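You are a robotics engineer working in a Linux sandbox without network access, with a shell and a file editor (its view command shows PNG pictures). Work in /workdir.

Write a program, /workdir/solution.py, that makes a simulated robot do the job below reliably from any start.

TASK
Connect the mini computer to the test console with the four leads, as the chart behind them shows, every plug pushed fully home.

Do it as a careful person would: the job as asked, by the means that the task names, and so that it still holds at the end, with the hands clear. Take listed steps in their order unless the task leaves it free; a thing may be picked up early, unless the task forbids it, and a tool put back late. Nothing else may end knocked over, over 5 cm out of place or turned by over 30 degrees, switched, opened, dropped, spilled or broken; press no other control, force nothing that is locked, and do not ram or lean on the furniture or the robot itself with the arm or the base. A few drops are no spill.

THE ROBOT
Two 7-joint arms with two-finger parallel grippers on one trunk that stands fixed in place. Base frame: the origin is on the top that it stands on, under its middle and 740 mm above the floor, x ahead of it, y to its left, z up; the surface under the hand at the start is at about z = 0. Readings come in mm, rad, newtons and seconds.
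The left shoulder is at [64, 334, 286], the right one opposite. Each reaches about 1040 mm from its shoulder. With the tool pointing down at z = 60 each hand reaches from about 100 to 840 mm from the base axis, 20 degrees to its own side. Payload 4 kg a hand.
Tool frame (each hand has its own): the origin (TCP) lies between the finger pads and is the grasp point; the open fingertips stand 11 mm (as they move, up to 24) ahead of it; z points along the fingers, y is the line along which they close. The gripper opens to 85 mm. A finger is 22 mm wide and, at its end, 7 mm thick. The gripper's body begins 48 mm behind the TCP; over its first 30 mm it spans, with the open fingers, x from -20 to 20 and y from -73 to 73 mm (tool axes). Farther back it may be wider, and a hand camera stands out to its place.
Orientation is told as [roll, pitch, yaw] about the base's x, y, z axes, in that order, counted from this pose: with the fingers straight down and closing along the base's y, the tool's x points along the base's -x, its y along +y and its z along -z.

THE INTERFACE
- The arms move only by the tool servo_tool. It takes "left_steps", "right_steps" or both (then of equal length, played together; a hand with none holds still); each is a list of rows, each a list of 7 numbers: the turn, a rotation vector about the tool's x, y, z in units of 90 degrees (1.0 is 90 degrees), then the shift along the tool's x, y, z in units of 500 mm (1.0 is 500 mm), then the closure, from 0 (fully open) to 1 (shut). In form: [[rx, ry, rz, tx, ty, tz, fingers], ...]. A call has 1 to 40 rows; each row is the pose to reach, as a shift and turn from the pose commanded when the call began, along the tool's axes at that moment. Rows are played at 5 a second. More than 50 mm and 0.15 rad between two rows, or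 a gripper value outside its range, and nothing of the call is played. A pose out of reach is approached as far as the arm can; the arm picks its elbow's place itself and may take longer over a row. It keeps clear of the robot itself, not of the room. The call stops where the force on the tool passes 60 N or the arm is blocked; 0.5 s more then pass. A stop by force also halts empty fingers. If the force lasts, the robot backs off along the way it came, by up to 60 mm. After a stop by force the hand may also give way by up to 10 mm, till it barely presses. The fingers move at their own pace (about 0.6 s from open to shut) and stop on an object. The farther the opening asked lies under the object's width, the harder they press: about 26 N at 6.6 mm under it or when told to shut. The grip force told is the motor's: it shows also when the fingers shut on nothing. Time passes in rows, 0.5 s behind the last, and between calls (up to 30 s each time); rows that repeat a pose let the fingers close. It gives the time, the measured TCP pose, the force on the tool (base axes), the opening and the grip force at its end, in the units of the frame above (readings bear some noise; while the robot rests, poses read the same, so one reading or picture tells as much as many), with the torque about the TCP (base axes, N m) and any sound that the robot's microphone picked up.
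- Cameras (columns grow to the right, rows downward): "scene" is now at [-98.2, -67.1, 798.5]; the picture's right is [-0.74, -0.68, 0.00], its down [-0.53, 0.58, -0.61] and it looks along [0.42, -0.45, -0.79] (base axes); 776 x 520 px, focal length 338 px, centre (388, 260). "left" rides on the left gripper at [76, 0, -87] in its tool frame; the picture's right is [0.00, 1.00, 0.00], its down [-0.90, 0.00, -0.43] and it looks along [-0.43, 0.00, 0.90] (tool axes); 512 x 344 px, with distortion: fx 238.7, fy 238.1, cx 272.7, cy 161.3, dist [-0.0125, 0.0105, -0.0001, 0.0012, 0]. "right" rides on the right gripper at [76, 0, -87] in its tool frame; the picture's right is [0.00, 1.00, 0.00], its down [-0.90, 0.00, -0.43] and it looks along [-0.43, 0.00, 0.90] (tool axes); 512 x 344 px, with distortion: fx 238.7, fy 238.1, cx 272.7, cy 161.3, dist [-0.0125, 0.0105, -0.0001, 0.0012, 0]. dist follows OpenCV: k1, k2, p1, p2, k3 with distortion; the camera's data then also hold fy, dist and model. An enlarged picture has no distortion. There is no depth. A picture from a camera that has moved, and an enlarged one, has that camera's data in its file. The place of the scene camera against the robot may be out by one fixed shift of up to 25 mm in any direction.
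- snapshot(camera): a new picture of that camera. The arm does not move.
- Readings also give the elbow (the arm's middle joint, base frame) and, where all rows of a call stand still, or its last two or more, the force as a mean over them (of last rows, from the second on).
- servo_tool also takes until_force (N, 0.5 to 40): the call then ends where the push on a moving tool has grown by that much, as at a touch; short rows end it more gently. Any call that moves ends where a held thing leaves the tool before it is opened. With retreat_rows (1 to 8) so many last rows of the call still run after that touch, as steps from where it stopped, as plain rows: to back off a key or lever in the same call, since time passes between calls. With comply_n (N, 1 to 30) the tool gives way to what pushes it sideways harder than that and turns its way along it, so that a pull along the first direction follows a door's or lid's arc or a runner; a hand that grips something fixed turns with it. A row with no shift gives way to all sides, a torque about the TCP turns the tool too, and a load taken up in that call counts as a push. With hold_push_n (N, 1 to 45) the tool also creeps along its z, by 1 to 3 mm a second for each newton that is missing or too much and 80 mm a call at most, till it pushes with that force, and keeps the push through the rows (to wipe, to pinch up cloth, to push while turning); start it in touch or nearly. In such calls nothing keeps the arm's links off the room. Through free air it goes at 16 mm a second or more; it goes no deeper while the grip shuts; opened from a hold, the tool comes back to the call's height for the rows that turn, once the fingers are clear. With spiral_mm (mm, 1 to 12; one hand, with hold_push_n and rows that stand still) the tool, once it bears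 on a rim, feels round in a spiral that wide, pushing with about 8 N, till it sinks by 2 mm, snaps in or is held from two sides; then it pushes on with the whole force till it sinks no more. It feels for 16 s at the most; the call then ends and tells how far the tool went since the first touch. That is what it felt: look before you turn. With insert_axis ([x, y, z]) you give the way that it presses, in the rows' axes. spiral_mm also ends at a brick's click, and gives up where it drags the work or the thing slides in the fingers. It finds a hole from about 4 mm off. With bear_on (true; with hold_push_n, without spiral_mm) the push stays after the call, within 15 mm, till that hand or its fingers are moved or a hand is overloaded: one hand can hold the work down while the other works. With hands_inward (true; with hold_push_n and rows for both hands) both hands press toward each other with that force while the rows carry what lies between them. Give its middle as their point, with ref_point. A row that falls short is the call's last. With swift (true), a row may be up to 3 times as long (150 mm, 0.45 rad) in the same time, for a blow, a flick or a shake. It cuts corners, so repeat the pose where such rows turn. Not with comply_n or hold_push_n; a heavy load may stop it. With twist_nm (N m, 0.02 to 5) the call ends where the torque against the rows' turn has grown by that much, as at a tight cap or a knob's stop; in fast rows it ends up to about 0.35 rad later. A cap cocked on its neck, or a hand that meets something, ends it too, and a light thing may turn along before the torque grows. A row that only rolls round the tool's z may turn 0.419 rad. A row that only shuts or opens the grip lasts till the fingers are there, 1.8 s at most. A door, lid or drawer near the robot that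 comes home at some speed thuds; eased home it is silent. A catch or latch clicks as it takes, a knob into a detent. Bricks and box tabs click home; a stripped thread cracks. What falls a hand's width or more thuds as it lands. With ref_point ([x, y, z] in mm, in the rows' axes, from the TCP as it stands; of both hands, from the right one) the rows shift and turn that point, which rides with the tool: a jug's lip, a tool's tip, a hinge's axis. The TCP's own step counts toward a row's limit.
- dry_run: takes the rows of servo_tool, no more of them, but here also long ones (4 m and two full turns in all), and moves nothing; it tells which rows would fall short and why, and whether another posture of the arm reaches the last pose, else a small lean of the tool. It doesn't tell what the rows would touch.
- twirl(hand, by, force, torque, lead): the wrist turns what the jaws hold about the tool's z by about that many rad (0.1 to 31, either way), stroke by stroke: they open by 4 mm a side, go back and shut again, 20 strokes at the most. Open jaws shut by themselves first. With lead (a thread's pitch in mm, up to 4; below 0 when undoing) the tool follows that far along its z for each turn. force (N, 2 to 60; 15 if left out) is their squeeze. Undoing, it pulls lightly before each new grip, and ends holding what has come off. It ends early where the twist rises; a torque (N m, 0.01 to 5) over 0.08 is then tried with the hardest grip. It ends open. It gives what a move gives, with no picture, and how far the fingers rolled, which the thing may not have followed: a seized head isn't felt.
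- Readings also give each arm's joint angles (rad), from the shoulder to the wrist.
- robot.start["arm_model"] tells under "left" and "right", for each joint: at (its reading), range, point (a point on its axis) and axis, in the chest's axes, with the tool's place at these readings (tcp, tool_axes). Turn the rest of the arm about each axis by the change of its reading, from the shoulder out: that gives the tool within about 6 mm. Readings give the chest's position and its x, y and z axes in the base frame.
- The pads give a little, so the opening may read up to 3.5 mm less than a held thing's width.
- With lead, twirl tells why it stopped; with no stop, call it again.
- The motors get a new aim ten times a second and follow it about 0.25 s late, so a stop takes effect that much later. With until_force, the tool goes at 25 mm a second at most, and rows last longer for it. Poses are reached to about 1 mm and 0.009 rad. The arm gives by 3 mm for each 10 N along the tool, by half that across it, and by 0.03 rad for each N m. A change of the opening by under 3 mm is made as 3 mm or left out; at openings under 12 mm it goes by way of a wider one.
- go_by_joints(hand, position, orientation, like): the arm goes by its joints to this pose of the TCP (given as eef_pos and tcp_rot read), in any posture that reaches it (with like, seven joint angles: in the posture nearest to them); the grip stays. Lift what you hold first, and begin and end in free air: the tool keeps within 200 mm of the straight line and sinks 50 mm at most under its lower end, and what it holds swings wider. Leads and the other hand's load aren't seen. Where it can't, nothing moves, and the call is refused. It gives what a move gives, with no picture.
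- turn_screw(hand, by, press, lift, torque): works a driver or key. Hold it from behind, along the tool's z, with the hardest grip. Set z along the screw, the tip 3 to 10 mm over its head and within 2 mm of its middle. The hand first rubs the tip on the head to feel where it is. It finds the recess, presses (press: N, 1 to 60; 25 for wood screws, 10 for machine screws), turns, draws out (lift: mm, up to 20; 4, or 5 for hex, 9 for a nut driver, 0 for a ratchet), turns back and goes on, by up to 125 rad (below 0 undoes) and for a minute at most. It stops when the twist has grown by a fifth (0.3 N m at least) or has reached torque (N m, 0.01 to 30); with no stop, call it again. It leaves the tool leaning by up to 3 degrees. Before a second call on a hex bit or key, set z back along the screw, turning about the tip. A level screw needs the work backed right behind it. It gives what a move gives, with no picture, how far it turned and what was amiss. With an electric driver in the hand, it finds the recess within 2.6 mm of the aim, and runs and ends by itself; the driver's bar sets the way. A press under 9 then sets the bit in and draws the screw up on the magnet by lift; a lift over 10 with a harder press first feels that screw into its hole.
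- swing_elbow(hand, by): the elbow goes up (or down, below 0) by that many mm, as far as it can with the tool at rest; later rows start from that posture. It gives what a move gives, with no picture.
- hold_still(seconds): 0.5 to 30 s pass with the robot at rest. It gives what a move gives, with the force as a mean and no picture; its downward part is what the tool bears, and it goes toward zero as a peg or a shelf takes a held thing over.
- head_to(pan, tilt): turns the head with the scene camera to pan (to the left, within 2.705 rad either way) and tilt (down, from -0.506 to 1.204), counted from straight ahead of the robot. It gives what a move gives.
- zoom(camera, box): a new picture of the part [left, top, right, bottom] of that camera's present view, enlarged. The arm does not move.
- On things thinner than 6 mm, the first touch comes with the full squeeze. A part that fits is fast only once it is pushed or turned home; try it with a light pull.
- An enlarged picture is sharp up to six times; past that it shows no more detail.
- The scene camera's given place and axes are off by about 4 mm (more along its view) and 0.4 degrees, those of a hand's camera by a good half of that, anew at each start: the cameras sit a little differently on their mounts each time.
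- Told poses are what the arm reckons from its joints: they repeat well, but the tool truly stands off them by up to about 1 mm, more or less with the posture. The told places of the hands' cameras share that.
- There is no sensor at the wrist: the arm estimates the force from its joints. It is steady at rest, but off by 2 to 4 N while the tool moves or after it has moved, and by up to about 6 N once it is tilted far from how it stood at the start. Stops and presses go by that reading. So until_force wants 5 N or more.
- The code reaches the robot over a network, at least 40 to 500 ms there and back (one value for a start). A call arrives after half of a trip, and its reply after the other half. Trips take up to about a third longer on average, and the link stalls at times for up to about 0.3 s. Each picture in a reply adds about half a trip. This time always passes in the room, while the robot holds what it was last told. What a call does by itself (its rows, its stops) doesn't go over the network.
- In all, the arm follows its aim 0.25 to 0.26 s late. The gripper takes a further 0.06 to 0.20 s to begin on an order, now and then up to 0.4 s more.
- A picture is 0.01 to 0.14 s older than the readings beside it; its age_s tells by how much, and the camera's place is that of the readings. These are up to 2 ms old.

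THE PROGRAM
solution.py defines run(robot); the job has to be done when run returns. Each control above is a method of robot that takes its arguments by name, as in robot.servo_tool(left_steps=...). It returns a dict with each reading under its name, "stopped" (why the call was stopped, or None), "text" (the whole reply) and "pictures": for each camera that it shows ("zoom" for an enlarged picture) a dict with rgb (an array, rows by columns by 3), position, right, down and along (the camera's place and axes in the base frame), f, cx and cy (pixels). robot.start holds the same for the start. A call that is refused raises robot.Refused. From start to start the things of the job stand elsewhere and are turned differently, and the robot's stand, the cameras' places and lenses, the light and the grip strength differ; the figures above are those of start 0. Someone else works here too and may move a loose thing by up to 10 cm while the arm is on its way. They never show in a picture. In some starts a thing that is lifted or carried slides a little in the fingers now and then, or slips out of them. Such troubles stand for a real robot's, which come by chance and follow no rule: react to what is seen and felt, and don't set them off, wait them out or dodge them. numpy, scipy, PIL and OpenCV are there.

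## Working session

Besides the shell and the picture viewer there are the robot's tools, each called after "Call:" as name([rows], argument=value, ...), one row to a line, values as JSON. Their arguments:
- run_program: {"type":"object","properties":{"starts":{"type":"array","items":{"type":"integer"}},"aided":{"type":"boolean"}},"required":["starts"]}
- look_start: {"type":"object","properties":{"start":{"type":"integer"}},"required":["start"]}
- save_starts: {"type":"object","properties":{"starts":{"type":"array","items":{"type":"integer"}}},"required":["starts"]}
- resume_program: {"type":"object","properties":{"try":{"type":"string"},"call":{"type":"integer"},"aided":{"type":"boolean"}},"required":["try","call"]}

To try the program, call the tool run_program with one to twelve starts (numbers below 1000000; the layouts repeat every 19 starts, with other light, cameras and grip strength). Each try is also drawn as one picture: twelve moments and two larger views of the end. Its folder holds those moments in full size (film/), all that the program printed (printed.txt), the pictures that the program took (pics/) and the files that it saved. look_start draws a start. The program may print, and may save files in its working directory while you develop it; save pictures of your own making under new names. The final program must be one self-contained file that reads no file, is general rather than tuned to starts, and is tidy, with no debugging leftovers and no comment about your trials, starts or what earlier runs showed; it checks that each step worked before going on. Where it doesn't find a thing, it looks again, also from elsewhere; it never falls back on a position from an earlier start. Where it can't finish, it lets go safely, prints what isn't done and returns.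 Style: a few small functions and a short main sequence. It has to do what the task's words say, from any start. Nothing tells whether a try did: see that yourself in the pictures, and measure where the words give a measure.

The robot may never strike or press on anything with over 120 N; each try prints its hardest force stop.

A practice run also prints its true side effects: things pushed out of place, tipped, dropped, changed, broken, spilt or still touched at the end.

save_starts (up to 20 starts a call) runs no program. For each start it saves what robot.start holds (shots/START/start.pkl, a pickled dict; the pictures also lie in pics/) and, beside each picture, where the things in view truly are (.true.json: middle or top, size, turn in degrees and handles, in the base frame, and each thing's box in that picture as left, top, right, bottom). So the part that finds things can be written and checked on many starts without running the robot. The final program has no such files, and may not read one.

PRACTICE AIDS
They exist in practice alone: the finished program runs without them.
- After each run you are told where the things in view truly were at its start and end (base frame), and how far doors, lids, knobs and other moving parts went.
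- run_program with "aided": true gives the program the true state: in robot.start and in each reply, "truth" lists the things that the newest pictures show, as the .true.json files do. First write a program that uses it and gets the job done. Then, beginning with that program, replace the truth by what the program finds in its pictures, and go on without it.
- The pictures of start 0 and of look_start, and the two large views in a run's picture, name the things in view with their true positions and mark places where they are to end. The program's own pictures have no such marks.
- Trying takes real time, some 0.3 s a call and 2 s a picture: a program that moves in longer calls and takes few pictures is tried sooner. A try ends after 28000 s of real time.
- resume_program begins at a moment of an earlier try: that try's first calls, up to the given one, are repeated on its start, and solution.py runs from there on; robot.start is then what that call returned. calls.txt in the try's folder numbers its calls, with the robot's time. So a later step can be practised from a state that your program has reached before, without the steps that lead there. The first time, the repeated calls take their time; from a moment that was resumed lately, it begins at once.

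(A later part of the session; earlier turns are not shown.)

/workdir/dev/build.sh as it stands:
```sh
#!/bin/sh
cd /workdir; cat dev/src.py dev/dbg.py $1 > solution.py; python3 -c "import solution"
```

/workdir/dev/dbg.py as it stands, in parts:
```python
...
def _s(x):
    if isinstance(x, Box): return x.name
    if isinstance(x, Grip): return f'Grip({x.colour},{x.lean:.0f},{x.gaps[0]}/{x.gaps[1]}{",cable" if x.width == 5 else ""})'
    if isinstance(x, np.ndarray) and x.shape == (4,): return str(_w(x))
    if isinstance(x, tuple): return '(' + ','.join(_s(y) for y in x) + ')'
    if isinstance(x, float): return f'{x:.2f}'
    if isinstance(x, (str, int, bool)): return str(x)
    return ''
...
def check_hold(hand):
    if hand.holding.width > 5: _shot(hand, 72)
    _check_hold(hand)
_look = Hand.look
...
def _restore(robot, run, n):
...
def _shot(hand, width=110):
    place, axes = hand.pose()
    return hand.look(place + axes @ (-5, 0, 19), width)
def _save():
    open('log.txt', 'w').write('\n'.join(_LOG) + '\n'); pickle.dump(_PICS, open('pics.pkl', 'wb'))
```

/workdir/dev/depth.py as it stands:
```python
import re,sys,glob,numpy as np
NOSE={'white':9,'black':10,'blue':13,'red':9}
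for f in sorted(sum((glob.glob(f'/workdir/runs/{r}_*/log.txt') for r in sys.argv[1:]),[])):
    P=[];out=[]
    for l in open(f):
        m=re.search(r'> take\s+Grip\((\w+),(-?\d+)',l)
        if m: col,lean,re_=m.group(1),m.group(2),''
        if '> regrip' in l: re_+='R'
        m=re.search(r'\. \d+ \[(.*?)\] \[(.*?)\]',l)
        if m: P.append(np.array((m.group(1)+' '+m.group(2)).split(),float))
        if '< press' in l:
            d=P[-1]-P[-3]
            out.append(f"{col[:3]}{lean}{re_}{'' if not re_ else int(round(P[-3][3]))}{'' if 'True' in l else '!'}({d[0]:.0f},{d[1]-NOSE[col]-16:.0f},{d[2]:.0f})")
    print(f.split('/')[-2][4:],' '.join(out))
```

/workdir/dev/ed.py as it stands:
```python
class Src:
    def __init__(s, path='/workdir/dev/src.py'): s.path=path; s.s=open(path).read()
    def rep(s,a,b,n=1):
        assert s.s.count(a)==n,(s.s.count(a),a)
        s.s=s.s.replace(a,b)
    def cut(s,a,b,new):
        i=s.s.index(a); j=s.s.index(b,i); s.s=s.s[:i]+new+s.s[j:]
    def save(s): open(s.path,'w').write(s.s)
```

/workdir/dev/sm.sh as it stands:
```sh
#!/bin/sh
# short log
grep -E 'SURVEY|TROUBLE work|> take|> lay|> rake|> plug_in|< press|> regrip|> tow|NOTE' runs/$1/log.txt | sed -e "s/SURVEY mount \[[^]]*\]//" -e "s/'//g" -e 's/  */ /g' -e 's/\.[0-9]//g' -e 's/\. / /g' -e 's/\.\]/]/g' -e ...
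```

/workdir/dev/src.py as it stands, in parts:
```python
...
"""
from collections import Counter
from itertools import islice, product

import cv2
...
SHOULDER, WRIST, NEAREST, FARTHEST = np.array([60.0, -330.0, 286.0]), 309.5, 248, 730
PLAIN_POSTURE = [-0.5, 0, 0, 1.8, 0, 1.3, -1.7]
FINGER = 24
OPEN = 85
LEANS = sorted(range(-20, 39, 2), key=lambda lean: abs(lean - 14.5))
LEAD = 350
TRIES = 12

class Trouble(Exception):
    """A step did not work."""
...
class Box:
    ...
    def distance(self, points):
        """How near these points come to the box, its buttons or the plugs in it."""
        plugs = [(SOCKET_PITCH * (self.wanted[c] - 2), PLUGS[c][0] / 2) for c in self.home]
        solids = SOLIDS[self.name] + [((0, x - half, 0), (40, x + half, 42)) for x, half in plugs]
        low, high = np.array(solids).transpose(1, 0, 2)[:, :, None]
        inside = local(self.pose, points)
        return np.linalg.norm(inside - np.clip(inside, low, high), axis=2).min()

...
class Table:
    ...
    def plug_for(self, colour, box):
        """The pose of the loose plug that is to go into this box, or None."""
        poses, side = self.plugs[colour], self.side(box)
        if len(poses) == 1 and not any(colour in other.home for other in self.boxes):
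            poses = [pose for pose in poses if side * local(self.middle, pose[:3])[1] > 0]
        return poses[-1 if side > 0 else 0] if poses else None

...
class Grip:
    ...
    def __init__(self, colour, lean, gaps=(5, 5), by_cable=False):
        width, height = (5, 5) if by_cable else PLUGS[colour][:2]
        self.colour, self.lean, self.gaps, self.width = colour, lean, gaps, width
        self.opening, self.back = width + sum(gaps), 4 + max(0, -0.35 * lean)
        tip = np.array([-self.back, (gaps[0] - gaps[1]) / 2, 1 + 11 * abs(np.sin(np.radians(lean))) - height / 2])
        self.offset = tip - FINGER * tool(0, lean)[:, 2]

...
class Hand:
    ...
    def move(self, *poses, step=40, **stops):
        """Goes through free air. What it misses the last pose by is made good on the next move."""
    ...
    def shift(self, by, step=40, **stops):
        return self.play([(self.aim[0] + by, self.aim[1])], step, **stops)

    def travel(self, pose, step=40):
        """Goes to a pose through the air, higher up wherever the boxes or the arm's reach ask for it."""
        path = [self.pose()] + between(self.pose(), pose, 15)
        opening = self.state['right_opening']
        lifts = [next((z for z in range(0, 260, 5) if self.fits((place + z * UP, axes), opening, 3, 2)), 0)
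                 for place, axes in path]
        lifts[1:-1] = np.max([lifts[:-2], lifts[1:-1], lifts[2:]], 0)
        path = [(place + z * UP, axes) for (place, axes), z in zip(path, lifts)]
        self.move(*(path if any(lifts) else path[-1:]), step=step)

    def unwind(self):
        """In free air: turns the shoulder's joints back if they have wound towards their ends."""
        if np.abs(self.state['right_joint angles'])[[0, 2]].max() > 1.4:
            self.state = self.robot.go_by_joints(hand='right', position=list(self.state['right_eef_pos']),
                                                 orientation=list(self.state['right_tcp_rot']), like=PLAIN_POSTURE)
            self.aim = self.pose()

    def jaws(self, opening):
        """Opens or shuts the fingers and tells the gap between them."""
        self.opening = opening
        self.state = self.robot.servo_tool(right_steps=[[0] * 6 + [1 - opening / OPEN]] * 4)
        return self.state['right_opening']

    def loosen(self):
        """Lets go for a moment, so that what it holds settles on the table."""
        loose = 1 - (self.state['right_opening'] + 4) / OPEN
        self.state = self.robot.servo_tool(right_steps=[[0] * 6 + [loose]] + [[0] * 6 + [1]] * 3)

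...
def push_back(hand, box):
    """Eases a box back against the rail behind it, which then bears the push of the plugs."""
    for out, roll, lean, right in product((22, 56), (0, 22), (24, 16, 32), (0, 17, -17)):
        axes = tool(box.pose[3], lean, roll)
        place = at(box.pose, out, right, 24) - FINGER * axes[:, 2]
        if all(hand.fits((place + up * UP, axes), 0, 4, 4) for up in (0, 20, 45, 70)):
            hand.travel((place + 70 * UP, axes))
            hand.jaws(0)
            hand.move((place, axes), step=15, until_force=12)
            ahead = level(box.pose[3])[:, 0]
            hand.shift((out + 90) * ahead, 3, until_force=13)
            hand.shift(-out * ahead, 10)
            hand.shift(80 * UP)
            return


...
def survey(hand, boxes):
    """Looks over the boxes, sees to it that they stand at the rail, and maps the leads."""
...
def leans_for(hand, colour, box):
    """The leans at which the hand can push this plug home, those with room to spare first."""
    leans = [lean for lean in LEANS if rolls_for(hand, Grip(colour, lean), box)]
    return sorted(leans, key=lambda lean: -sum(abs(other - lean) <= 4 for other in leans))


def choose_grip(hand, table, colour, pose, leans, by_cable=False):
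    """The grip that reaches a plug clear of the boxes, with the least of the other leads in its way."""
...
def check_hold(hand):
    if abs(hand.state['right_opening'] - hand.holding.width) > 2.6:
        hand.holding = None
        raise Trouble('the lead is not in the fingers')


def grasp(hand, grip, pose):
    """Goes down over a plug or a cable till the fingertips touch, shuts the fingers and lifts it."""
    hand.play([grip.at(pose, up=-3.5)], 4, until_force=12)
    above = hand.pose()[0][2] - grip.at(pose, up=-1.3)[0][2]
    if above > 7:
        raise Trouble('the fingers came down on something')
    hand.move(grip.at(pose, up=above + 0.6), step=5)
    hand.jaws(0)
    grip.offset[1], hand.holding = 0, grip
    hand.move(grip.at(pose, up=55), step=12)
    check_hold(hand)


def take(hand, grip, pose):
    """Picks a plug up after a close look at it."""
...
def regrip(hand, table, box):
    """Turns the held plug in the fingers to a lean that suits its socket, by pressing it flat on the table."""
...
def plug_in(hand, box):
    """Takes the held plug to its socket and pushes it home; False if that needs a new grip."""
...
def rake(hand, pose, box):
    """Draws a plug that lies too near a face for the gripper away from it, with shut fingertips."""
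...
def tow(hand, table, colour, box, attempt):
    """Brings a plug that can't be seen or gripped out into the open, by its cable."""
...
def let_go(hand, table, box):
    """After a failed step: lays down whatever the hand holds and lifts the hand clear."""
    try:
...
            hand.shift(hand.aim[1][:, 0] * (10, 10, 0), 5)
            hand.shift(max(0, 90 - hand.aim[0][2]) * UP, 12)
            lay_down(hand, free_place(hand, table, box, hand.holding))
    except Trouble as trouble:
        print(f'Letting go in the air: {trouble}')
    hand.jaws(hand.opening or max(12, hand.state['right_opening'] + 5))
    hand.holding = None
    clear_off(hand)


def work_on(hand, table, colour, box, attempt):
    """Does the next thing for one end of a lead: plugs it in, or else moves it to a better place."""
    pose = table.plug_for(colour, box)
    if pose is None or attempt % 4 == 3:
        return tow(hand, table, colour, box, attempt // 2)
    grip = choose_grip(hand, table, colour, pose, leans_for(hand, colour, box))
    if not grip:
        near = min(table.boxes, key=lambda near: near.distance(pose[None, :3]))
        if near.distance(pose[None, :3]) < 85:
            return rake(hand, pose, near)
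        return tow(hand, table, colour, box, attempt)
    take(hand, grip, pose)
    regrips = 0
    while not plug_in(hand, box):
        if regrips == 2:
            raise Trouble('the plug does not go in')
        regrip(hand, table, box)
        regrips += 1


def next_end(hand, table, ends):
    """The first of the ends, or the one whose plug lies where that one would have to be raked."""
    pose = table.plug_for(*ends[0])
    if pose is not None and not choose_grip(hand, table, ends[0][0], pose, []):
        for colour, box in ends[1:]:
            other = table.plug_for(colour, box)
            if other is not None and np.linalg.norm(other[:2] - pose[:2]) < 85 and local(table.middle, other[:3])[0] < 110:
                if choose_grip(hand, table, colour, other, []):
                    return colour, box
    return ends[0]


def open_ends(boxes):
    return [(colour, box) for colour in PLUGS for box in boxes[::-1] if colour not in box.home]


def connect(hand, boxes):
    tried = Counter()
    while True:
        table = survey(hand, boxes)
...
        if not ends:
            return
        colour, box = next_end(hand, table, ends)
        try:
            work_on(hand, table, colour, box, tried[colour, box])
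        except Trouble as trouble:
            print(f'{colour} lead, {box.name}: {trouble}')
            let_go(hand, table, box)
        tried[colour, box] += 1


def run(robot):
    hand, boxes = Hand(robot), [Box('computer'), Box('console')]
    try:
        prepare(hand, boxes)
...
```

Call:
run_program(starts=[57,61,69,62,66,71])

```text
start 57: the program ran to its end; ended at 535 s after 318 calls; force stops 0; side effects: none; picture: runs/021_start57/film.png
truly, at the start (base frame, mm): black power lead middle [312.0, -459.0, 3.0]; black plug middle [195.0, -327.0, 6.0], turned 40.0 degrees; black plug middle [424.0, -596.0, 6.0], turned -140.0 degrees; red video lead middle [237.0, -544.0, 3.0]; red plug middle [115.0, -417.0, 6.0], turned 43.0 degrees; red plug middle [355.0, -676.0, 6.0], turned -137.0 degrees; white usb lead middle [379.0, -409.0, 3.0]; white plug middle [251.0, -289.0, 5.0], turned 46.0 degrees; white plug middle [503.0, -536.0, 5.0], turned -134.0 degrees; blue network lead middle [264.0, -499.0, 3.0]; blue plug middle [136.0, -374.0, 6.0], turned 45.0 degrees; blue plug middle [387.0, -628.0, 6.0], turned -135.0 degrees; teal staff t-shirt middle [350.0, 19.0, 56.0], its own corners (two of the hem, then the upper outer ends) [[269.0, -25.0, 6.0], [316.0, -4.0, 5.0], [323.0, -91.0, 19.0], [337.0, -64.0, 5.0]], the middle of its top edge [374.0, 48.0, 100.0], 10% lying open; white washing tub middle [350.0, 21.0, 40.0], turned -45.0 degrees; mini computer middle [364.0, -260.0, 30.0], turned -44.0 degrees
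truly, at the end (base frame, mm): black power lead middle [291.0, -378.0, 23.0]; black plug middle [275.0, -245.0, 36.0], turned -43.0 degrees; black plug middle [426.0, -395.0, 36.0], turned -46.0 degrees; red video lead middle [315.0, -403.0, 27.0]; red plug middle [299.0, -269.0, 36.0], turned -45.0 degrees; red plug middle [451.0, -420.0, 36.0], turned -45.0 degrees; white usb lead middle [366.0, -453.0, 20.0]; white plug middle [349.0, -319.0, 36.0], turned -44.0 degrees; white plug middle [500.0, -470.0, 36.0], turned -45.0 degrees; blue network lead middle [357.0, -461.0, 21.0]; blue plug middle [375.0, -342.0, 36.0], turned -45.0 degrees; blue plug middle [477.0, -444.0, 36.0], turned -45.0 degrees; teal staff t-shirt middle [350.0, 19.0, 56.0], its own corners (two of the hem, then the upper outer ends) [[269.0, -25.0, 6.0], [316.0, -4.0, 5.0], [323.0, -91.0, 19.0], [337.0, -64.0, 5.0]], the middle of its top edge [374.0, 48.0, 100.0], 10% lying open; white washing tub middle [350.0, 21.0, 40.0], turned -45.0 degrees; test console middle [528.0, -392.0, 56.0], turned -45.0 degrees; mini computer middle [377.0, -241.0, 30.0], turned -45.0 degrees
All four leads are plugged in.
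calls 318 sim 533.9 cpu 36 blocked 0 regrips 3 rakes 1 tows 1 unwinds 1

start 61: the program ran to its end; ended at 428 s after 274 calls; force stops 0; side effects: none; picture: runs/021_start61/film.png
truly, at the start (base frame, mm): black power lead middle [268.0, -574.0, 4.0]; black plug middle [142.0, -463.0, 6.0], turned 29.0 degrees; black plug middle [430.0, -632.0, 6.0], turned -105.0 degrees; red video lead middle [250.0, -610.0, 3.0]; red plug middle [120.0, -491.0, 6.0], turned 46.0 degrees; red plug middle [375.0, -735.0, 6.0], turned -134.0 degrees; white usb lead middle [355.0, -461.0, 3.0]; white plug middle [224.0, -343.0, 5.0], turned 47.0 degrees; white plug middle [481.0, -585.0, 5.0], turned -133.0 degrees; blue network lead middle [292.0, -558.0, 3.0]; blue plug middle [171.0, -426.0, 6.0], turned 44.0 degrees; blue plug middle [405.0, -698.0, 6.0], turned -137.0 degrees; teal staff t-shirt middle [350.0, -51.0, 56.0], its own corners (two of the hem, then the upper outer ends) [[269.0, -96.0, 6.0], [316.0, -75.0, 5.0], [323.0, -162.0, 19.0], [337.0, -134.0, 5.0]], the middle of its top edge [374.0, -23.0, 100.0], 10% lying open; white washing tub middle [350.0, -50.0, 40.0], turned -45.0 degrees
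truly, at the end (base frame, mm): black power lead middle [291.0, -449.0, 22.0]; black plug middle [276.0, -316.0, 36.0], turned -44.0 degrees; black plug middle [425.0, -466.0, 36.0], turned -45.0 degrees; red video lead middle [315.0, -475.0, 27.0]; red plug middle [301.0, -341.0, 37.0], turned -45.0 degrees; red plug middle [450.0, -491.0, 36.0], turned -46.0 degrees; white usb lead middle [366.0, -524.0, 19.0]; white plug middle [350.0, -391.0, 36.0], turned -45.0 degrees; white plug middle [499.0, -540.0, 36.0], turned -46.0 degrees; blue network lead middle [357.0, -532.0, 20.0]; blue plug middle [376.0, -414.0, 36.0], turned -45.0 degrees; blue plug middle [476.0, -514.0, 36.0], turned -45.0 degrees; teal staff t-shirt middle [350.0, -51.0, 56.0], its own corners (two of the hem, then the upper outer ends) [[269.0, -96.0, 6.0], [316.0, -75.0, 5.0], [323.0, -162.0, 19.0], [337.0, -134.0, 5.0]], the middle of its top edge [374.0, -23.0, 100.0], 10% lying open; white washing tub middle [350.0, -50.0, 40.0], turned -45.0 degrees; test console middle [527.0, -463.0, 56.0], turned -45.0 degrees; mini computer middle [378.0, -313.0, 30.0], turned -45.0 degrees
All four leads are plugged in.
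calls 274 sim 427.0 cpu 32 blocked 0 regrips 1 rakes 1 tows 0 unwinds 3

start 69: the program ran to its end; ended at 505 s after 318 calls; force stops 0; side effects: none; picture: runs/021_start69/film.png
truly, at the start (base frame, mm): black power lead middle [350.0, -487.0, 4.0]; black plug middle [194.0, -405.0, 6.0], turned 61.0 degrees; black plug middle [496.0, -588.0, 6.0], turned -129.0 degrees; red video lead middle [245.0, -610.0, 3.0]; red plug middle [368.0, -737.0, 6.0], turned -135.0 degrees; white usb lead middle [352.0, -510.0, 3.0]; white plug middle [236.0, -383.0, 5.0], turned 47.0 degrees; white plug middle [470.0, -638.0, 5.0], turned -128.0 degrees; blue network lead middle [282.0, -547.0, 3.0]; blue plug middle [157.0, -420.0, 6.0], turned 44.0 degrees; blue plug middle [403.0, -679.0, 6.0], turned -136.0 degrees; teal staff t-shirt middle [350.0, -51.0, 56.0], its own corners (two of the hem, then the upper outer ends) [[269.0, -96.0, 6.0], [316.0, -75.0, 5.0], [323.0, -162.0, 19.0], [337.0, -134.0, 5.0]], the middle of its top edge [374.0, -23.0, 100.0], 10% lying open; white washing tub middle [350.0, -50.0, 40.0], turned -45.0 degrees; mini computer middle [378.0, -314.0, 30.0], turned -45.0 degrees; test console middle [527.0, -464.0, 56.0], turned -45.0 degrees
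truly, at the end (base frame, mm): black power lead middle [313.0, -458.0, 25.0]; black plug middle [277.0, -317.0, 36.0], turned 141.0 degrees; black plug middle [426.0, -467.0, 36.0], turned 58.0 degrees; red video lead middle [316.0, -476.0, 30.0]; red plug middle [301.0, -341.0, 36.0], turned -45.0 degrees; red plug middle [451.0, -491.0, 36.0], turned -45.0 degrees; white usb lead middle [363.0, -508.0, 21.0]; white plug middle [350.0, -391.0, 36.0], turned -46.0 degrees; white plug middle [500.0, -541.0, 36.0], turned -47.0 degrees; blue network lead middle [358.0, -533.0, 21.0]; blue plug middle [377.0, -414.0, 36.0], turned -45.0 degrees; blue plug middle [477.0, -515.0, 36.0], turned -45.0 degrees; teal staff t-shirt middle [350.0, -51.0, 56.0], its own corners (two of the hem, then the upper outer ends) [[269.0, -96.0, 6.0], [316.0, -75.0, 5.0], [323.0, -162.0, 19.0], [337.0, -134.0, 5.0]], the middle of its top edge [374.0, -23.0, 100.0], 10% lying open; white washing tub middle [350.0, -50.0, 40.0], turned -45.0 degrees; mini computer middle [378.0, -313.0, 30.0], turned -45.0 degrees; test console middle [528.0, -463.0, 56.0], turned -45.0 degrees
black lead, console: the lead is not in the fingers
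All four leads are plugged in.
calls 318 sim 504.1 cpu 40 blocked 0 regrips 1 rakes 3 tows 1 unwinds 2

start 62: the program ran to its end; ended at 458 s after 285 calls; force stops 0; side effects: none; picture: runs/021_start62/film.png
truly, at the start (base frame, mm): black power lead middle [371.0, -539.0, 3.0]; black plug middle [239.0, -422.0, 6.0], turned 47.0 degrees; black plug middle [499.0, -661.0, 6.0], turned -133.0 degrees; red video lead middle [305.0, -606.0, 3.0]; red plug middle [430.0, -731.0, 6.0], turned -134.0 degrees; white usb lead middle [430.0, -486.0, 3.0]; white plug middle [304.0, -362.0, 5.0], turned 44.0 degrees; white plug middle [551.0, -615.0, 5.0], turned -136.0 degrees; blue network lead middle [341.0, -569.0, 3.0]; blue plug middle [206.0, -452.0, 6.0], turned 48.0 degrees; blue plug middle [471.0, -691.0, 6.0], turned -132.0 degrees; teal staff t-shirt middle [421.0, -51.0, 56.0], its own corners (two of the hem, then the upper outer ends) [[339.0, -96.0, 6.0], [386.0, -75.0, 5.0], [394.0, -162.0, 19.0], [407.0, -134.0, 5.0]], the middle of its top edge [445.0, -23.0, 100.0], 10% lying open; test console middle [590.0, -477.0, 56.0], turned -47.0 degrees; white washing tub middle [421.0, -50.0, 40.0], turned -45.0 degrees; mini computer middle [440.0, -334.0, 30.0], turned -46.0 degrees
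truly, at the end (base frame, mm): black power lead middle [366.0, -456.0, 23.0]; black plug middle [353.0, -323.0, 36.0], turned -43.0 degrees; black plug middle [498.0, -468.0, 36.0], turned -45.0 degrees; red video lead middle [389.0, -480.0, 28.0]; red plug middle [378.0, -347.0, 36.0], turned -45.0 degrees; red plug middle [523.0, -493.0, 36.0], turned -45.0 degrees; white usb lead middle [439.0, -529.0, 20.0]; white plug middle [427.0, -397.0, 36.0], turned -46.0 degrees; white plug middle [572.0, -542.0, 36.0], turned -46.0 degrees; blue network lead middle [431.0, -537.0, 22.0]; blue plug middle [453.0, -420.0, 36.0], turned -45.0 degrees; blue plug middle [549.0, -516.0, 36.0], turned -45.0 degrees; teal staff t-shirt middle [421.0, -51.0, 56.0], its own corners (two of the hem, then the upper outer ends) [[339.0, -96.0, 6.0], [386.0, -75.0, 5.0], [394.0, -162.0, 19.0], [407.0, -134.0, 5.0]], the middle of its top edge [445.0, -23.0, 100.0], 10% lying open; white washing tub middle [421.0, -50.0, 40.0], turned -45.0 degrees; test console middle [601.0, -465.0, 56.0], turned -45.0 degrees; mini computer middle [455.0, -319.0, 30.0], turned -45.0 degrees
All four leads are plugged in.
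calls 285 sim 457.0 cpu 32 blocked 0 regrips 0 rakes 1 tows 0 unwinds 0

start 66: the program ran to its end; ended at 473 s after 281 calls; force stops 0; side effects: none; picture: runs/021_start66/film.png
truly, at the start (base frame, mm): black power lead middle [398.0, -503.0, 3.0]; black plug middle [264.0, -389.0, 6.0], turned 49.0 degrees; black plug middle [529.0, -622.0, 6.0], turned -131.0 degrees; red video lead middle [313.0, -593.0, 3.0]; red plug middle [193.0, -463.0, 6.0], turned 42.0 degrees; red plug middle [428.0, -727.0, 6.0], turned -138.0 degrees; white usb lead middle [431.0, -471.0, 3.0]; white plug middle [293.0, -360.0, 5.0], turned 50.0 degrees; white plug middle [564.0, -587.0, 5.0], turned -130.0 degrees; blue network lead middle [348.0, -562.0, 3.0]; blue plug middle [227.0, -431.0, 6.0], turned 42.0 degrees; blue plug middle [465.0, -698.0, 6.0], turned -138.0 degrees; teal staff t-shirt middle [421.0, -51.0, 56.0], its own corners (two of the hem, then the upper outer ends) [[339.0, -96.0, 6.0], [386.0, -75.0, 5.0], [394.0, -162.0, 19.0], [407.0, -134.0, 5.0]], the middle of its top edge [445.0, -23.0, 100.0], 10% lying open; white washing tub middle [421.0, -50.0, 40.0], turned -45.0 degrees; mini computer middle [448.0, -314.0, 30.0], turned -45.0 degrees; test console middle [588.0, -468.0, 56.0], turned -48.0 degrees
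truly, at the end (base frame, mm): black power lead middle [357.0, -450.0, 24.0]; black plug middle [349.0, -319.0, 36.0], turned -45.0 degrees; black plug middle [491.0, -462.0, 36.0], turned -48.0 degrees; red video lead middle [380.0, -476.0, 28.0]; red plug middle [374.0, -344.0, 36.0], turned -45.0 degrees; red plug middle [514.0, -488.0, 36.0], turned -48.0 degrees; white usb lead middle [429.0, -525.0, 20.0]; white plug middle [423.0, -393.0, 36.0], turned -45.0 degrees; white plug middle [561.0, -540.0, 36.0], turned -49.0 degrees; blue network lead middle [422.0, -532.0, 22.0]; blue plug middle [450.0, -416.0, 36.0], turned -45.0 degrees; blue plug middle [539.0, -513.0, 36.0], turned -48.0 degrees; teal staff t-shirt middle [421.0, -51.0, 56.0], its own corners (two of the hem, then the upper outer ends) [[339.0, -96.0, 6.0], [386.0, -75.0, 5.0], [394.0, -162.0, 19.0], [407.0, -134.0, 5.0]], the middle of its top edge [445.0, -23.0, 100.0], 10% lying open; white washing tub middle [421.0, -50.0, 40.0], turned -45.0 degrees; test console middle [593.0, -464.0, 56.0], turned -48.0 degrees; mini computer middle [451.0, -316.0, 30.0], turned -45.0 degrees
All four leads are plugged in.
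calls 281 sim 471.6 cpu 32 blocked 1 regrips 1 rakes 1 tows 0 unwinds 0

start 71: the program ran to its end; ended at 531 s after 274 calls; force stops 0; side effects: none; picture: runs/021_start71/film.png
truly, at the start (base frame, mm): black power lead middle [387.0, -535.0, 3.0]; black plug middle [266.0, -407.0, 6.0], turned 42.0 degrees; black plug middle [504.0, -669.0, 6.0], turned -138.0 degrees; red video lead middle [318.0, -599.0, 3.0]; red plug middle [437.0, -730.0, 6.0], turned -137.0 degrees; white usb lead middle [430.0, -498.0, 3.0]; white plug middle [313.0, -366.0, 5.0], turned 40.0 degrees; white plug middle [542.0, -635.0, 5.0], turned -140.0 degrees; blue network lead middle [341.0, -551.0, 3.0]; blue plug middle [465.0, -680.0, 6.0], turned -135.0 degrees; test console middle [586.0, -477.0, 56.0], turned -50.0 degrees; teal staff t-shirt middle [421.0, -51.0, 56.0], its own corners (two of the hem, then the upper outer ends) [[339.0, -96.0, 6.0], [386.0, -75.0, 5.0], [394.0, -162.0, 19.0], [407.0, -134.0, 5.0]], the middle of its top edge [445.0, -23.0, 100.0], 10% lying open; mini computer middle [448.0, -314.0, 30.0], turned -45.0 degrees; white washing tub middle [421.0, -50.0, 40.0], turned -45.0 degrees
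truly, at the end (base frame, mm): black power lead middle [357.0, -449.0, 24.0]; black plug middle [347.0, -316.0, 36.0], turned -45.0 degrees; black plug middle [493.0, -464.0, 36.0], turned -49.0 degrees; red video lead middle [380.0, -475.0, 28.0]; red plug middle [372.0, -341.0, 36.0], turned -45.0 degrees; red plug middle [515.0, -491.0, 36.0], turned -50.0 degrees; white usb lead middle [428.0, -525.0, 20.0]; white plug middle [421.0, -391.0, 36.0], turned -45.0 degrees; white plug middle [561.0, -544.0, 36.0], turned -50.0 degrees; blue network lead middle [420.0, -531.0, 22.0]; blue plug middle [447.0, -414.0, 36.0], turned -45.0 degrees; blue plug middle [540.0, -516.0, 36.0], turned -49.0 degrees; teal staff t-shirt middle [421.0, -51.0, 56.0], its own corners (two of the hem, then the upper outer ends) [[339.0, -96.0, 6.0], [386.0, -75.0, 5.0], [394.0, -162.0, 19.0], [407.0, -134.0, 5.0]], the middle of its top edge [445.0, -23.0, 100.0], 10% lying open; white washing tub middle [421.0, -50.0, 40.0], turned -45.0 degrees; test console middle [595.0, -469.0, 56.0], turned -50.0 degrees; mini computer middle [449.0, -313.0, 30.0], turned -45.0 degrees
All four leads are plugged in.
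calls 274 sim 528.4 cpu 31 blocked 0 regrips 0 rakes 1 tows 0 unwinds 0
```

```bash
cd /workdir && python3 dev/depth.py 021; sh dev/sm.sh 021_start69 | sed -n '6,28p' | cut -c1-130; sh dev/sm.sh 021_start57 | grep -B1 -A4 '> tow' | cut -c1-130; grep -h -B1 '\. 0 ' runs/021_start61/log.txt | grep '\. [0-9]' | cut -c1-140
```

```text
start57 whi24(-0,4,1) whi20R2(-2,20,1) bla14(-2,1,2) bla20(-4,6,2) blu22(-0,2,2) blu24R14(0,2,2) red14(0,1,1) red28R-8(-0,3,0)
start61 whi24(2,7,2) whi14(1,-0,1) bla14(-2,7,2) bla16(2,1,1) blu22(0,1,2) blu16(1,-0,1) red14(1,1,1) red16R-10(1,4,0)
start62 whi24(6,24,1) whi14(5,17,2) bla14(-5,7,2) bla14(-6,13,2) blu22(-0,1,1) blu14(-0,3,0) red14(-0,2,1) red14(0,4,0)
start66 bla14(-0,4,2) whi24(6,2,1) whi14(1,-0,2) bla16!(4,-3,2) bla16R14(4,1,0) blu22(3,-1,2) blu14(1,0,1) red14(2,-1,2) red14(1,1,1)
start69 whi24(0,5,2) whi14(-1,-1,1) bla14(-1,2,3) bla20(1,-0,1) blu22(-1,1,3) blu16(-1,-0,2) red14(-1,2,2) red16R-8(-1,1,-0)
start71 whi24(8,14,2) whi14(-0,1,2) bla14(-0,6,2) bla18(0,0,1) blu22(2,1,2) blu14(1,0,2) red14(2,0,2) red14(0,1,-0)
[78 110s] > take Grip(white,14,5/5) [451 -99 4 116]
[87 127s] > plug_in computer
[94 143s] < press True 
[103 151s] {black: [[-154 -138 5 127], [168 -50 5 351]], blue: [[-180 -166 6 130], [ 163 -174 6 318]], red: [[-161 -242 5 134], [ 
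[103 151s] > rake [765 -69 5 351] console
[116 175s] {black: [[-153 -138 5 127], [169 -50 5 352]], blue: [[-180 -166 6 129], [ 163 -174 6 319]], red: [[-161 -242 5 134], [ 
[116 175s] > rake [766 -69 5 352] console
[130 199s] {black: [[-154 -138 5 127 ], [171 -57 5 348]], blue: [[-180 -166 6 130], [ 163 -174 6 318]], red: [[-161 -242 5 134], [
[130 199s] > rake [767 -76 5 348] console
[143 223s] {black: [[-154 -138 5 129], [180 -80 5 335]], blue: [[-180 -166 6 129], [ 163 -174 6 318]], red: [[-161 -242 5 133], [ 
[143 223s] > tow black console 1
[150 240s] !! the lead is not in the fingers
[160 251s] {black: [[-157 -126 5 135], [181 -85 5 325]], blue: [[-180 -166 6 129], [ 163 -174 6 318]], red: [[-161 -242 5 134], [ 
[160 251s] > take Grip(black,14,5/5) [ 777 -104 5 325]
[169 268s] > plug_in console
[176 281s] < press True 
[185 290s] {black: [[-193 -121 5 141]], blue: [[-180 -166 6 129], [ 163 -174 6 317]], red: [[-161 -242 5 134], [ 182 -241 5 316]]}
[185 290s] > take Grip(black,20,5/5) [ 402 -139 5 141]
[194 308s] > plug_in computer
[201 321s] < press True 
[210 330s] {blue: [[-180 -166 6 127], [ 163 -174 6 317 ]], red: [[-161 -242 5 135], [ 181 -241 5 315]]}
[210 330s] > take Grip(blue,22,5/2) [ 759 -193 6 317 ]
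[219 348s] > plug_in console
[158 268s] {black: [[-195 -117 5 99]], blue: [[-180 -196 6 128], [ 164 -198 6 318]], red: [[-166 -242 5 131], [ 177 -256 5 313]]}
[158 268s] > tow black computer 0
[167 288s] > lay_down [ 499 -141 2 126 ]
[179 304s] {black: [[ -99 -152 5 92]], blue: [[-180 -196 6 128], [ 164 -198 6 318]], red: [[-165 -242 5 131], [ 177 -256 5 313]]}
[179 304s] > take Grip(black,20,5/5) [ 446 -123 5 92]
[188 321s] > plug_in computer
[27 29s]    . 10 [ 598.1 -259.6  341.7] [ 6.2 -0.1 46. ] F [-2.9  1.1  1.2] op 85.1 0.1 q [-82   4 -21  -4 -72] 
[28 32s]    . 0 [ 598.1 -259.9  341.6] [ 6.2 -0.1 46. ] F [-2.3 -0.3  1.7] op 85.1 0.1 q [-56   3   6  -6 -69] 
[86 133s]    . 9 [ 596.3 -258.9  342.5] [ 6.1  0.1 45.7] F [-1.3  1.3  0.6] op 84.8 0.2 q [-84   4 -24  -3 -73] 
[87 136s]    . 0 [ 596.4 -258.5  341.8] [ 6.1  0.2 45.7] F [-1.6  0.3  1.6] op 84.8 0.0 q [-56   3   6  -6 -70] 
[269 420s]    . 9 [ 593.  -254.6  342.2] [ 5.7 -0.3 45.3] F [-3.1 -0.7  1.1] op 84.8 0.1 q [ 72  -2 135  -3 -70] 
[270 427s]    . 0 [ 592.8 -254.1  342.4] [ 5.6 -0.5 45.3] F [-2.9 -1.8  1.8] op 84.8 0.1 q [ 60  -2 123  -3 -71] 
```

```bash
cd /workdir && for s in 62 57 71; do grep -A9 '> push_back' runs/021_start$s/log.txt | grep -E "push_back|stopped|fit_face|out of reach" | sed -E "s/ op .*\{/ {/" | cut -c1-130 | head -12; done; grep -B4 'TROUBLE tow' runs/021_start69/log.txt | cut -c1-120; grep -h -E ' op (0|1|2|3|4)\.[0-9] [1-9]' runs/02[01]*/log.txt | grep -o -E 'op [0-9.]+ [0-9]+' | sort | uniq -c | tr '\n' ';'
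```

```text
[29 30s] > push_back  computer
[33 41s]    . 39 [547.2  -7.2  48.2] [23.6  0.2 43.9] F [-0.5 -2.8  0.2] {'stopped': 'stopped in row 8 (right hand): the force on 
[39 48s] < fit_face (0.96,[547.7  12.2   2.8  44.2])  [547.2   9.3   2.8  44.3] 
[39 48s] > push_back  console
[43 60s]    . 39 [752.6  -4.7  48.3] [24.   0.  42.5] F [-3.5 -4.1 -1.4] {'stopped': 'stopped in row 9 (right hand): the force on 
[49 67s] < fit_face (0.95,[547.6  12.4   2.8  44.2])  [547.7  12.2   2.8  44.2] 
[87 135s] > push_back  console
[91 146s]    . 39 [758.2   8.8  48.6] [23.7  0.2 46.6] F [-3.2 -3.5  1.6] {'stopped': 'stopped in row 9 (right hand): the force on
[123 197s] > push_back  computer
[127 208s]    . 39 [553.3   5.9  48.7] [23.5  0.3 48.3] F [-2.1 -2.5 -1. ] {'stopped': 'stopped in row 9 (right hand): the force o
[133 215s] < fit_face (0.84,[552.7  24.5   3.   48.6])  [552.8  24.1   3.   48.7] 
[30 38s] > push_back  computer
[34 49s]    . 39 [452.3 -10.5  46.4] [24.  22.2 46.4] F [-2.2 -0.4  0.2] {'stopped': 'stopped in row 7 (right hand): the force on 
[40 56s] < fit_face (0.95,[443.4   9.9   2.4  46.2])  [443.1   8.1   2.2  46.2] 
[40 56s] > push_back  console
[44 67s]    . 39 [652.5  10.5  48. ] [23.8 -0.1 44.5] F [-3.  -1.8  1.4] {'stopped': 'stopped in row 8 (right hand): the force on 
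[121 204s] > push_back  computer
[125 215s]    . 39 [432.7   7.6  46.3] [23.6 22.1 46.9] F [-1.8  0.1  0.5] {'stopped': 'stopped in row 7 (right hand): the force o
[131 222s] < fit_face (0.84,[440.6  27.3   2.3  47.1])  [440.8  27.1   2.1  47.3] 
[29 41s] > push_back  computer
[33 54s]    . 39 [539.9  10.7  46.5] [24.   0.1 44.9] F [1.6 0.  0.8] {'stopped': 'stopped in row 7 (right hand): the force on the
[39 63s] < fit_face (0.97,[539.8  30.8   0.9  44.8])  [539.5  30.5   0.7  44.9] 
[39 63s] > push_back  console
[43 76s]    . 39 [746.4  -7.1  46.3] [23.9 -0.3 39.1] F [ 0.6 -1.6 -0.5] {'stopped': 'stopped in row 9 (right hand): the force on 
[49 85s] < fit_face (0.97,[539.5  31.3   0.7  44.8])  [539.8  30.8   0.9  44.8] 
[87 164s] > push_back  console
[91 177s]    . 39 [750.7   1.1  46.9] [23.8 -0.2 42. ] F [ 0.6 -1.9  0.8] {'stopped': 'stopped in row 8 (right hand): the force on
[97 186s] < fit_face (0.98,[539.4  31.2   1.   44.8])  [539.2  31.3   0.2  44.8] 
[147 235s]    . 5 [ 715.5 -119.4   27. ] [ 14.2   0.  -32.7] F [-1.6  2.   7.7] op 18.8 0.0 q [ -26   37   14  -54 -123]
[148 236s]    . 3 [ 715.2 -119.3   28.8] [ 14.2   0.  -32.6] F [-1.   3.  -0.5] op 18.8 0.2 q [ -25   37   15  -54 -123]
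[149 238s]    . 4 [ 715.4 -119.3   28.8] [ 14.2   0.  -32.6] F [-1.   3.3 -0.5] op 2.0 34.6 q [ -25   37   15  -54 -123]
[150 240s]    . 6 [ 714.9 -119.2   82.3] [ 13.9   0.2 -32.7] F [ 1.2  3.  -1.3] op 2.0 35.1 q [ -15   31   29  -44 -133]
[150 240s] ! TROUBLE tow the lead is not in the fingers
      1 op 0.0 12;      1 op 0.0 13;      2 op 0.0 16;     11 op 0.0 17;     30 op 0.0 18;     11 op 0.0 19;      3 op 0.0 20;     10 op 0.0 21;     21 op 0.0 22;      6 op 0.0 23;     22 op 0.0 24;     15 op 0.0 25;      5 op 0.0 26;     11 op 0.0 27;     32 op 0.0 28;     10 op 0.0 29;      7 op 0.0 30;     10 op 0.0 32;      5 op 0.0 33;      1 op 2.0 34;      1 op 2.0 35;      4 op 2.4 26;      2 op 2.4 27;      4 op 2.4 31;      1 op 2.4 32;      1 op 2.4 33;     11 op 2.8 31;      1 op 2.8 32;
```

```bash
cd /workdir && cat > dev/x2.py <<'E'

def run(robot):
    robot, hand, boxes = _restore(robot, '021_start61', 269)
    def go(like):
        q = np.array(hand.state['right_joint angles'])
        try:
            hand.state = robot.go_by_joints(hand='right', position=list(hand.state['right_eef_pos']), orientation=list(hand.state['right_tcp_rot']), like=list(like(q)))
            print(np.degrees(like(q)).round(), '->', np.degrees(hand.state['right_joint angles']).round(), hand.state['text'].split('head pan')[1].split('\n', 1)[1][:200])
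        except robot.Refused as e: print('refused', e)
    try:
        print(np.degrees(hand.state['right_joint angles']).round())
        go(lambda q: np.array(PLAIN_POSTURE))
        go(lambda q: np.r_[q[0] - q[2], 0.1, 0, q[3:]])
        go(lambda q: np.r_[q[0] - np.pi, -q[1], q[2] - np.pi, q[3:]] if q[2] > 1.5 else q)
        go(lambda q: np.array(PLAIN_POSTURE))
    finally:
        _save()
E
sh dev/build.sh dev/x2.py
```

```text
(no output)
```

Call:
resume_program(try="021_start61", call=269)

```text
start 61: the program crashed; ended at 427 s after 2 calls; force stops 0; side effects: none; picture: runs/022_start61/film.png
truly, at the start (base frame, mm): black power lead middle [268.0, -574.0, 4.0]; black plug middle [142.0, -463.0, 6.0], turned 29.0 degrees; black plug middle [430.0, -632.0, 6.0], turned -105.0 degrees; red video lead middle [250.0, -610.0, 3.0]; red plug middle [120.0, -491.0, 6.0], turned 46.0 degrees; red plug middle [375.0, -735.0, 6.0], turned -134.0 degrees; white usb lead middle [355.0, -461.0, 3.0]; white plug middle [224.0, -343.0, 5.0], turned 47.0 degrees; white plug middle [481.0, -585.0, 5.0], turned -133.0 degrees; blue network lead middle [292.0, -558.0, 3.0]; blue plug middle [171.0, -426.0, 6.0], turned 44.0 degrees; blue plug middle [405.0, -698.0, 6.0], turned -137.0 degrees; teal staff t-shirt middle [350.0, -51.0, 56.0], its own corners (two of the hem, then the upper outer ends) [[269.0, -96.0, 6.0], [316.0, -75.0, 5.0], [323.0, -162.0, 19.0], [337.0, -134.0, 5.0]], the middle of its top edge [374.0, -23.0, 100.0], 10% lying open; white washing tub middle [350.0, -50.0, 40.0], turned -45.0 degrees
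truly, at the end (base frame, mm): black power lead middle [291.0, -449.0, 22.0]; black plug middle [276.0, -316.0, 36.0], turned -44.0 degrees; black plug middle [425.0, -466.0, 36.0], turned -45.0 degrees; red video lead middle [315.0, -475.0, 27.0]; red plug middle [301.0, -341.0, 37.0], turned -45.0 degrees; red plug middle [450.0, -491.0, 36.0], turned -46.0 degrees; white usb lead middle [366.0, -524.0, 19.0]; white plug middle [350.0, -391.0, 36.0], turned -45.0 degrees; white plug middle [499.0, -540.0, 36.0], turned -46.0 degrees; blue network lead middle [357.0, -532.0, 20.0]; blue plug middle [376.0, -414.0, 36.0], turned -45.0 degrees; blue plug middle [476.0, -514.0, 36.0], turned -45.0 degrees; teal staff t-shirt middle [350.0, -51.0, 56.0], its own corners (two of the hem, then the upper outer ends) [[269.0, -96.0, 6.0], [316.0, -75.0, 5.0], [323.0, -162.0, 19.0], [337.0, -134.0, 5.0]], the middle of its top edge [374.0, -23.0, 100.0], 10% lying open; white washing tub middle [350.0, -50.0, 40.0], turned -45.0 degrees; test console middle [527.0, -463.0, 56.0], turned -45.0 degrees; mini computer middle [378.0, -313.0, 30.0], turned -45.0 degrees
[ 72.  -2. 136.  99.  -4.  81. -70.]
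Traceback (most recent call last):
  File "solution.py", line 1051, in run
    go(lambda q: np.array(PLAIN_POSTURE))
    ~~^^^^^^^^^^^^^^^^^^^^^^^^^^^^^^^^^^^
  File "solution.py", line 1047, in go
    print(np.degrees(like(q)).round(), '->', np.degrees(hand.state['right_joint angles']).round(), hand.state['text'].split('head pan')[1].split('\n', 1)[1][:200])
                                                                                                   ~~~~~~~~~~~~~~~~~~~~~~~~~~~~~~~~~~~~~~~~~~~~~~~~~~~~~~^^^
IndexError: list index out of range
```

```bash
cd /workdir && sed -i "s/, hand.state\['text'\].split('head pan')\[1\].split('\\\\n', 1)\[1\]\[:200\])/, hand.state['time_s'])/" dev/x2.py && grep -n "print(np.degrees(like" dev/x2.py && sh dev/build.sh dev/x2.py
```

```text
8:            print(np.degrees(like(q)).round(), '->', np.degrees(hand.state['right_joint angles']).round(), hand.state['time_s'])
```

Call:
resume_program(try="021_start61", call=269)

```text
start 61: the program ran to its end; ended at 435 s after 5 calls; force stops 0; side effects: none; picture: runs/023_start61/film.png
truly, at the start (base frame, mm): black power lead middle [268.0, -574.0, 4.0]; black plug middle [142.0, -463.0, 6.0], turned 29.0 degrees; black plug middle [430.0, -632.0, 6.0], turned -105.0 degrees; red video lead middle [250.0, -610.0, 3.0]; red plug middle [120.0, -491.0, 6.0], turned 46.0 degrees; red plug middle [375.0, -735.0, 6.0], turned -134.0 degrees; white usb lead middle [355.0, -461.0, 3.0]; white plug middle [224.0, -343.0, 5.0], turned 47.0 degrees; white plug middle [481.0, -585.0, 5.0], turned -133.0 degrees; blue network lead middle [292.0, -558.0, 3.0]; blue plug middle [171.0, -426.0, 6.0], turned 44.0 degrees; blue plug middle [405.0, -698.0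, 6.0], turned -137.0 degrees; teal staff t-shirt middle [350.0, -51.0, 56.0], its own corners (two of the hem, then the upper outer ends) [[269.0, -96.0, 6.0], [316.0, -75.0, 5.0], [323.0, -162.0, 19.0], [337.0, -134.0, 5.0]], the middle of its top edge [374.0, -23.0, 100.0], 10% lying open; white washing tub middle [350.0, -50.0, 40.0], turned -45.0 degrees
truly, at the end (base frame, mm): black power lead middle [291.0, -449.0, 22.0]; black plug middle [276.0, -316.0, 36.0], turned -44.0 degrees; black plug middle [425.0, -466.0, 36.0], turned -45.0 degrees; red video lead middle [315.0, -475.0, 27.0]; red plug middle [301.0, -341.0, 37.0], turned -45.0 degrees; red plug middle [450.0, -491.0, 36.0], turned -46.0 degrees; white usb lead middle [366.0, -524.0, 19.0]; white plug middle [350.0, -391.0, 36.0], turned -45.0 degrees; white plug middle [499.0, -540.0, 36.0], turned -46.0 degrees; blue network lead middle [357.0, -532.0, 20.0]; blue plug middle [376.0, -414.0, 36.0], turned -45.0 degrees; blue plug middle [476.0, -514.0, 36.0], turned -45.0 degrees; teal staff t-shirt middle [350.0, -51.0, 56.0], its own corners (two of the hem, then the upper outer ends) [[269.0, -96.0, 6.0], [316.0, -75.0, 5.0], [323.0, -162.0, 19.0], [337.0, -134.0, 5.0]], the middle of its top edge [374.0, -23.0, 100.0], 10% lying open; white washing tub middle [350.0, -50.0, 40.0], turned -45.0 degrees; test console middle [527.0, -463.0, 56.0], turned -45.0 degrees; mini computer middle [378.0, -313.0, 30.0], turned -45.0 degrees
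[ 72.  -2. 136.  99.  -4.  81. -70.]
[-29.   0.   0. 103.   0.  74. -97.] -> [ 58.  -3. 120.  99.  -3.  81. -72.] 427.2
[-62.   6.   0.  99.  -3.  81. -72.] -> [-50.   2.  12.  98.  -6.  81. -72.] 433.2
[-50.   2.  12.  98.  -6.  81. -72.] -> [-50.   2.  12.  98.  -6.  81. -72.] 434.0
[-29.   0.   0. 103.   0.  74. -97.] -> [-50.   2.  12.  98.  -6.  81. -72.] 434.8
```

```bash
cd /workdir && python3 - <<'E'
import sys; sys.path.insert(0,'dev')
from ed import Src
S=Src(); rep,cut=S.rep,S.cut
rep("PLAIN_POSTURE = [-0.5, 0, 0, 1.8, 0, 1.3, -1.7]\n","")
cut("    def unwind(self):","    def jaws(",'''    def unwind(self):
        """In free air: turns the first and third joint back if they have wound up against each other."""
        first, _, third, *rest = self.state['right_joint angles']
        if abs(third) > 1.2:
            with suppress(self.robot.Refused):
                self.state = self.robot.go_by_joints(hand='right', position=list(self.state['right_eef_pos']),
                                                     orientation=list(self.state['right_tcp_rot']),
                                                     like=[first - third, 0.1, 0, *rest])
                self.aim = self.pose()

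''')
rep("from collections import Counter\n","from collections import Counter\nfrom contextlib import suppress\n")
rep("hand.shift((out + 90) * ahead, 3, until_force=13)","hand.shift((out + 90) * ahead, 3, until_force=23)")
rep("width, height = (5, 5) if by_cable","width, height = (CABLE, CABLE) if by_cable")
rep("LEAD = 350\n","LEAD, CABLE = 350, 4\n")
rep('''    def travel(self, pose, step=40):
        """Goes to a pose through the air, higher up wherever the boxes or the arm's reach ask for it."""''','''    def travel(self, pose):
        """Goes to a pose through the air, higher up wherever the boxes or the arm's reach ask for it."""''')
rep("        self.move(*(path if any(lifts) else path[-1:]), step=step)\n","        self.move(*(path if any(lifts) else path[-1:]), **({'step': 15, 'until_force': 16} if self.holding else {}))\n")
import re
S.s=re.sub(r"(hand\.travel\(.*\)), (20|15)\)\n",r"\1)\n",S.s)
rep('''    def loosen(self):''','''    def holds(self):
        """Whether the fingers stand as far apart as what they should hold is wide."""
        return bool(self.holding) and -2.9 < self.state['right_opening'] - self.holding.width < 1.5

    def loosen(self):''')
rep('''    if abs(hand.state['right_opening'] - hand.holding.width) > 2.6:
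        hand.holding = None
''','''    if not hand.holds():
''')
rep('''    grip.offset[1], hand.holding = 0, grip
''','''    grip.offset[1], hand.holding = 0, grip
    check_hold(hand)
''')
rep("        if hand.holding and abs(hand.state['right_opening'] - hand.holding.width) < 2.6:","        if hand.holds():")
cut("def work_on(","def next_end(",'''def plug(hand, table, box, grip, pose):
    """Picks a plug up and puts it into its socket."""
    take(hand, grip, pose)
    regrips = 0
    while not plug_in(hand, box):
        if regrips == 2:
            raise Trouble('the plug does not go in')
        regrip(hand, table, box)
        regrips += 1


def work_on(hand, table, colour, box, attempt, stuck):
    """Does the next thing for one end of a lead: plugs it in, or else moves it to a better place."""
    pose = table.plug_for(colour, box)
    if pose is not None and not stuck:
        grip = choose_grip(hand, table, colour, pose, leans_for(hand, colour, box))
        near = min(table.boxes, key=lambda near: near.distance(pose[None, :3]))
        if grip:
            return plug(hand, table, box, grip, pose)
        if near.distance(pose[None, :3]) < 85 and attempt % 4 < 3:
            return rake(hand, pose, near)
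    tow(hand, table, colour, box, attempt)


''')
cut("def connect(","def run(",'''def connect(hand, boxes):
    tried, failed = Counter(), Counter()
    while True:
        table = survey(hand, boxes)
        ends = sorted((end for end in open_ends(boxes) if tried[end] < TRIES), key=lambda end: tried[end] // 6)
        if not ends:
            return
        colour, box = end = next_end(hand, table, ends)
        try:
            work_on(hand, table, colour, box, tried[end], stuck=failed[end] % 3 == 2)
            failed[end] = 0
        except Trouble as trouble:
            print(f'{colour} lead, {box.name}: {trouble}')
            let_go(hand, table, box)
            failed[end] += 1
        tried[end] += 1


''')
S.save()
d=open('dev/dbg.py').read()
d=d.replace('x.width == 5','x.width == 4').replace("    if hand.holding.width > 5: _shot(hand, 72)\n","    if hand.holding.width > 5 and hand.aim[0][2] > 45: _shot(hand, 72)\n")
open('dev/dbg.py','w').write(d)
E
grep -n "travel(" dev/src.py | cut -c1-120; sh dev/build.sh
```

```text
514:    def travel(self, pose):
559:        self.travel((target - axes @ (self.eye + distance * np.array([-0.276, 0, 0.961])), axes))
581:    hand.travel((at(place, 235, 0, 342), tool(place[3], 6)))
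644:            hand.travel((place + 70 * UP, axes))
658:        hand.travel((at(place, out, right, 330), tool(place[3], 68)))
749:    hand.travel(grip.at(pose, up=65))
778:    hand.travel(grip.at(place, up=45))
799:    hand.travel(grip.at(place, up=45))
816:    hand.travel(grip.at(seat, nose + 70, 15, roll))
817:    hand.travel(grip.at(seat, nose + 20, 28, roll))
845:            hand.travel((above, axes))
868:                hand.travel(grip.at(start, up=50))
872:                hand.travel(grip.at(start, up=110))
873:                hand.travel(grip.at(end, up=80))
```

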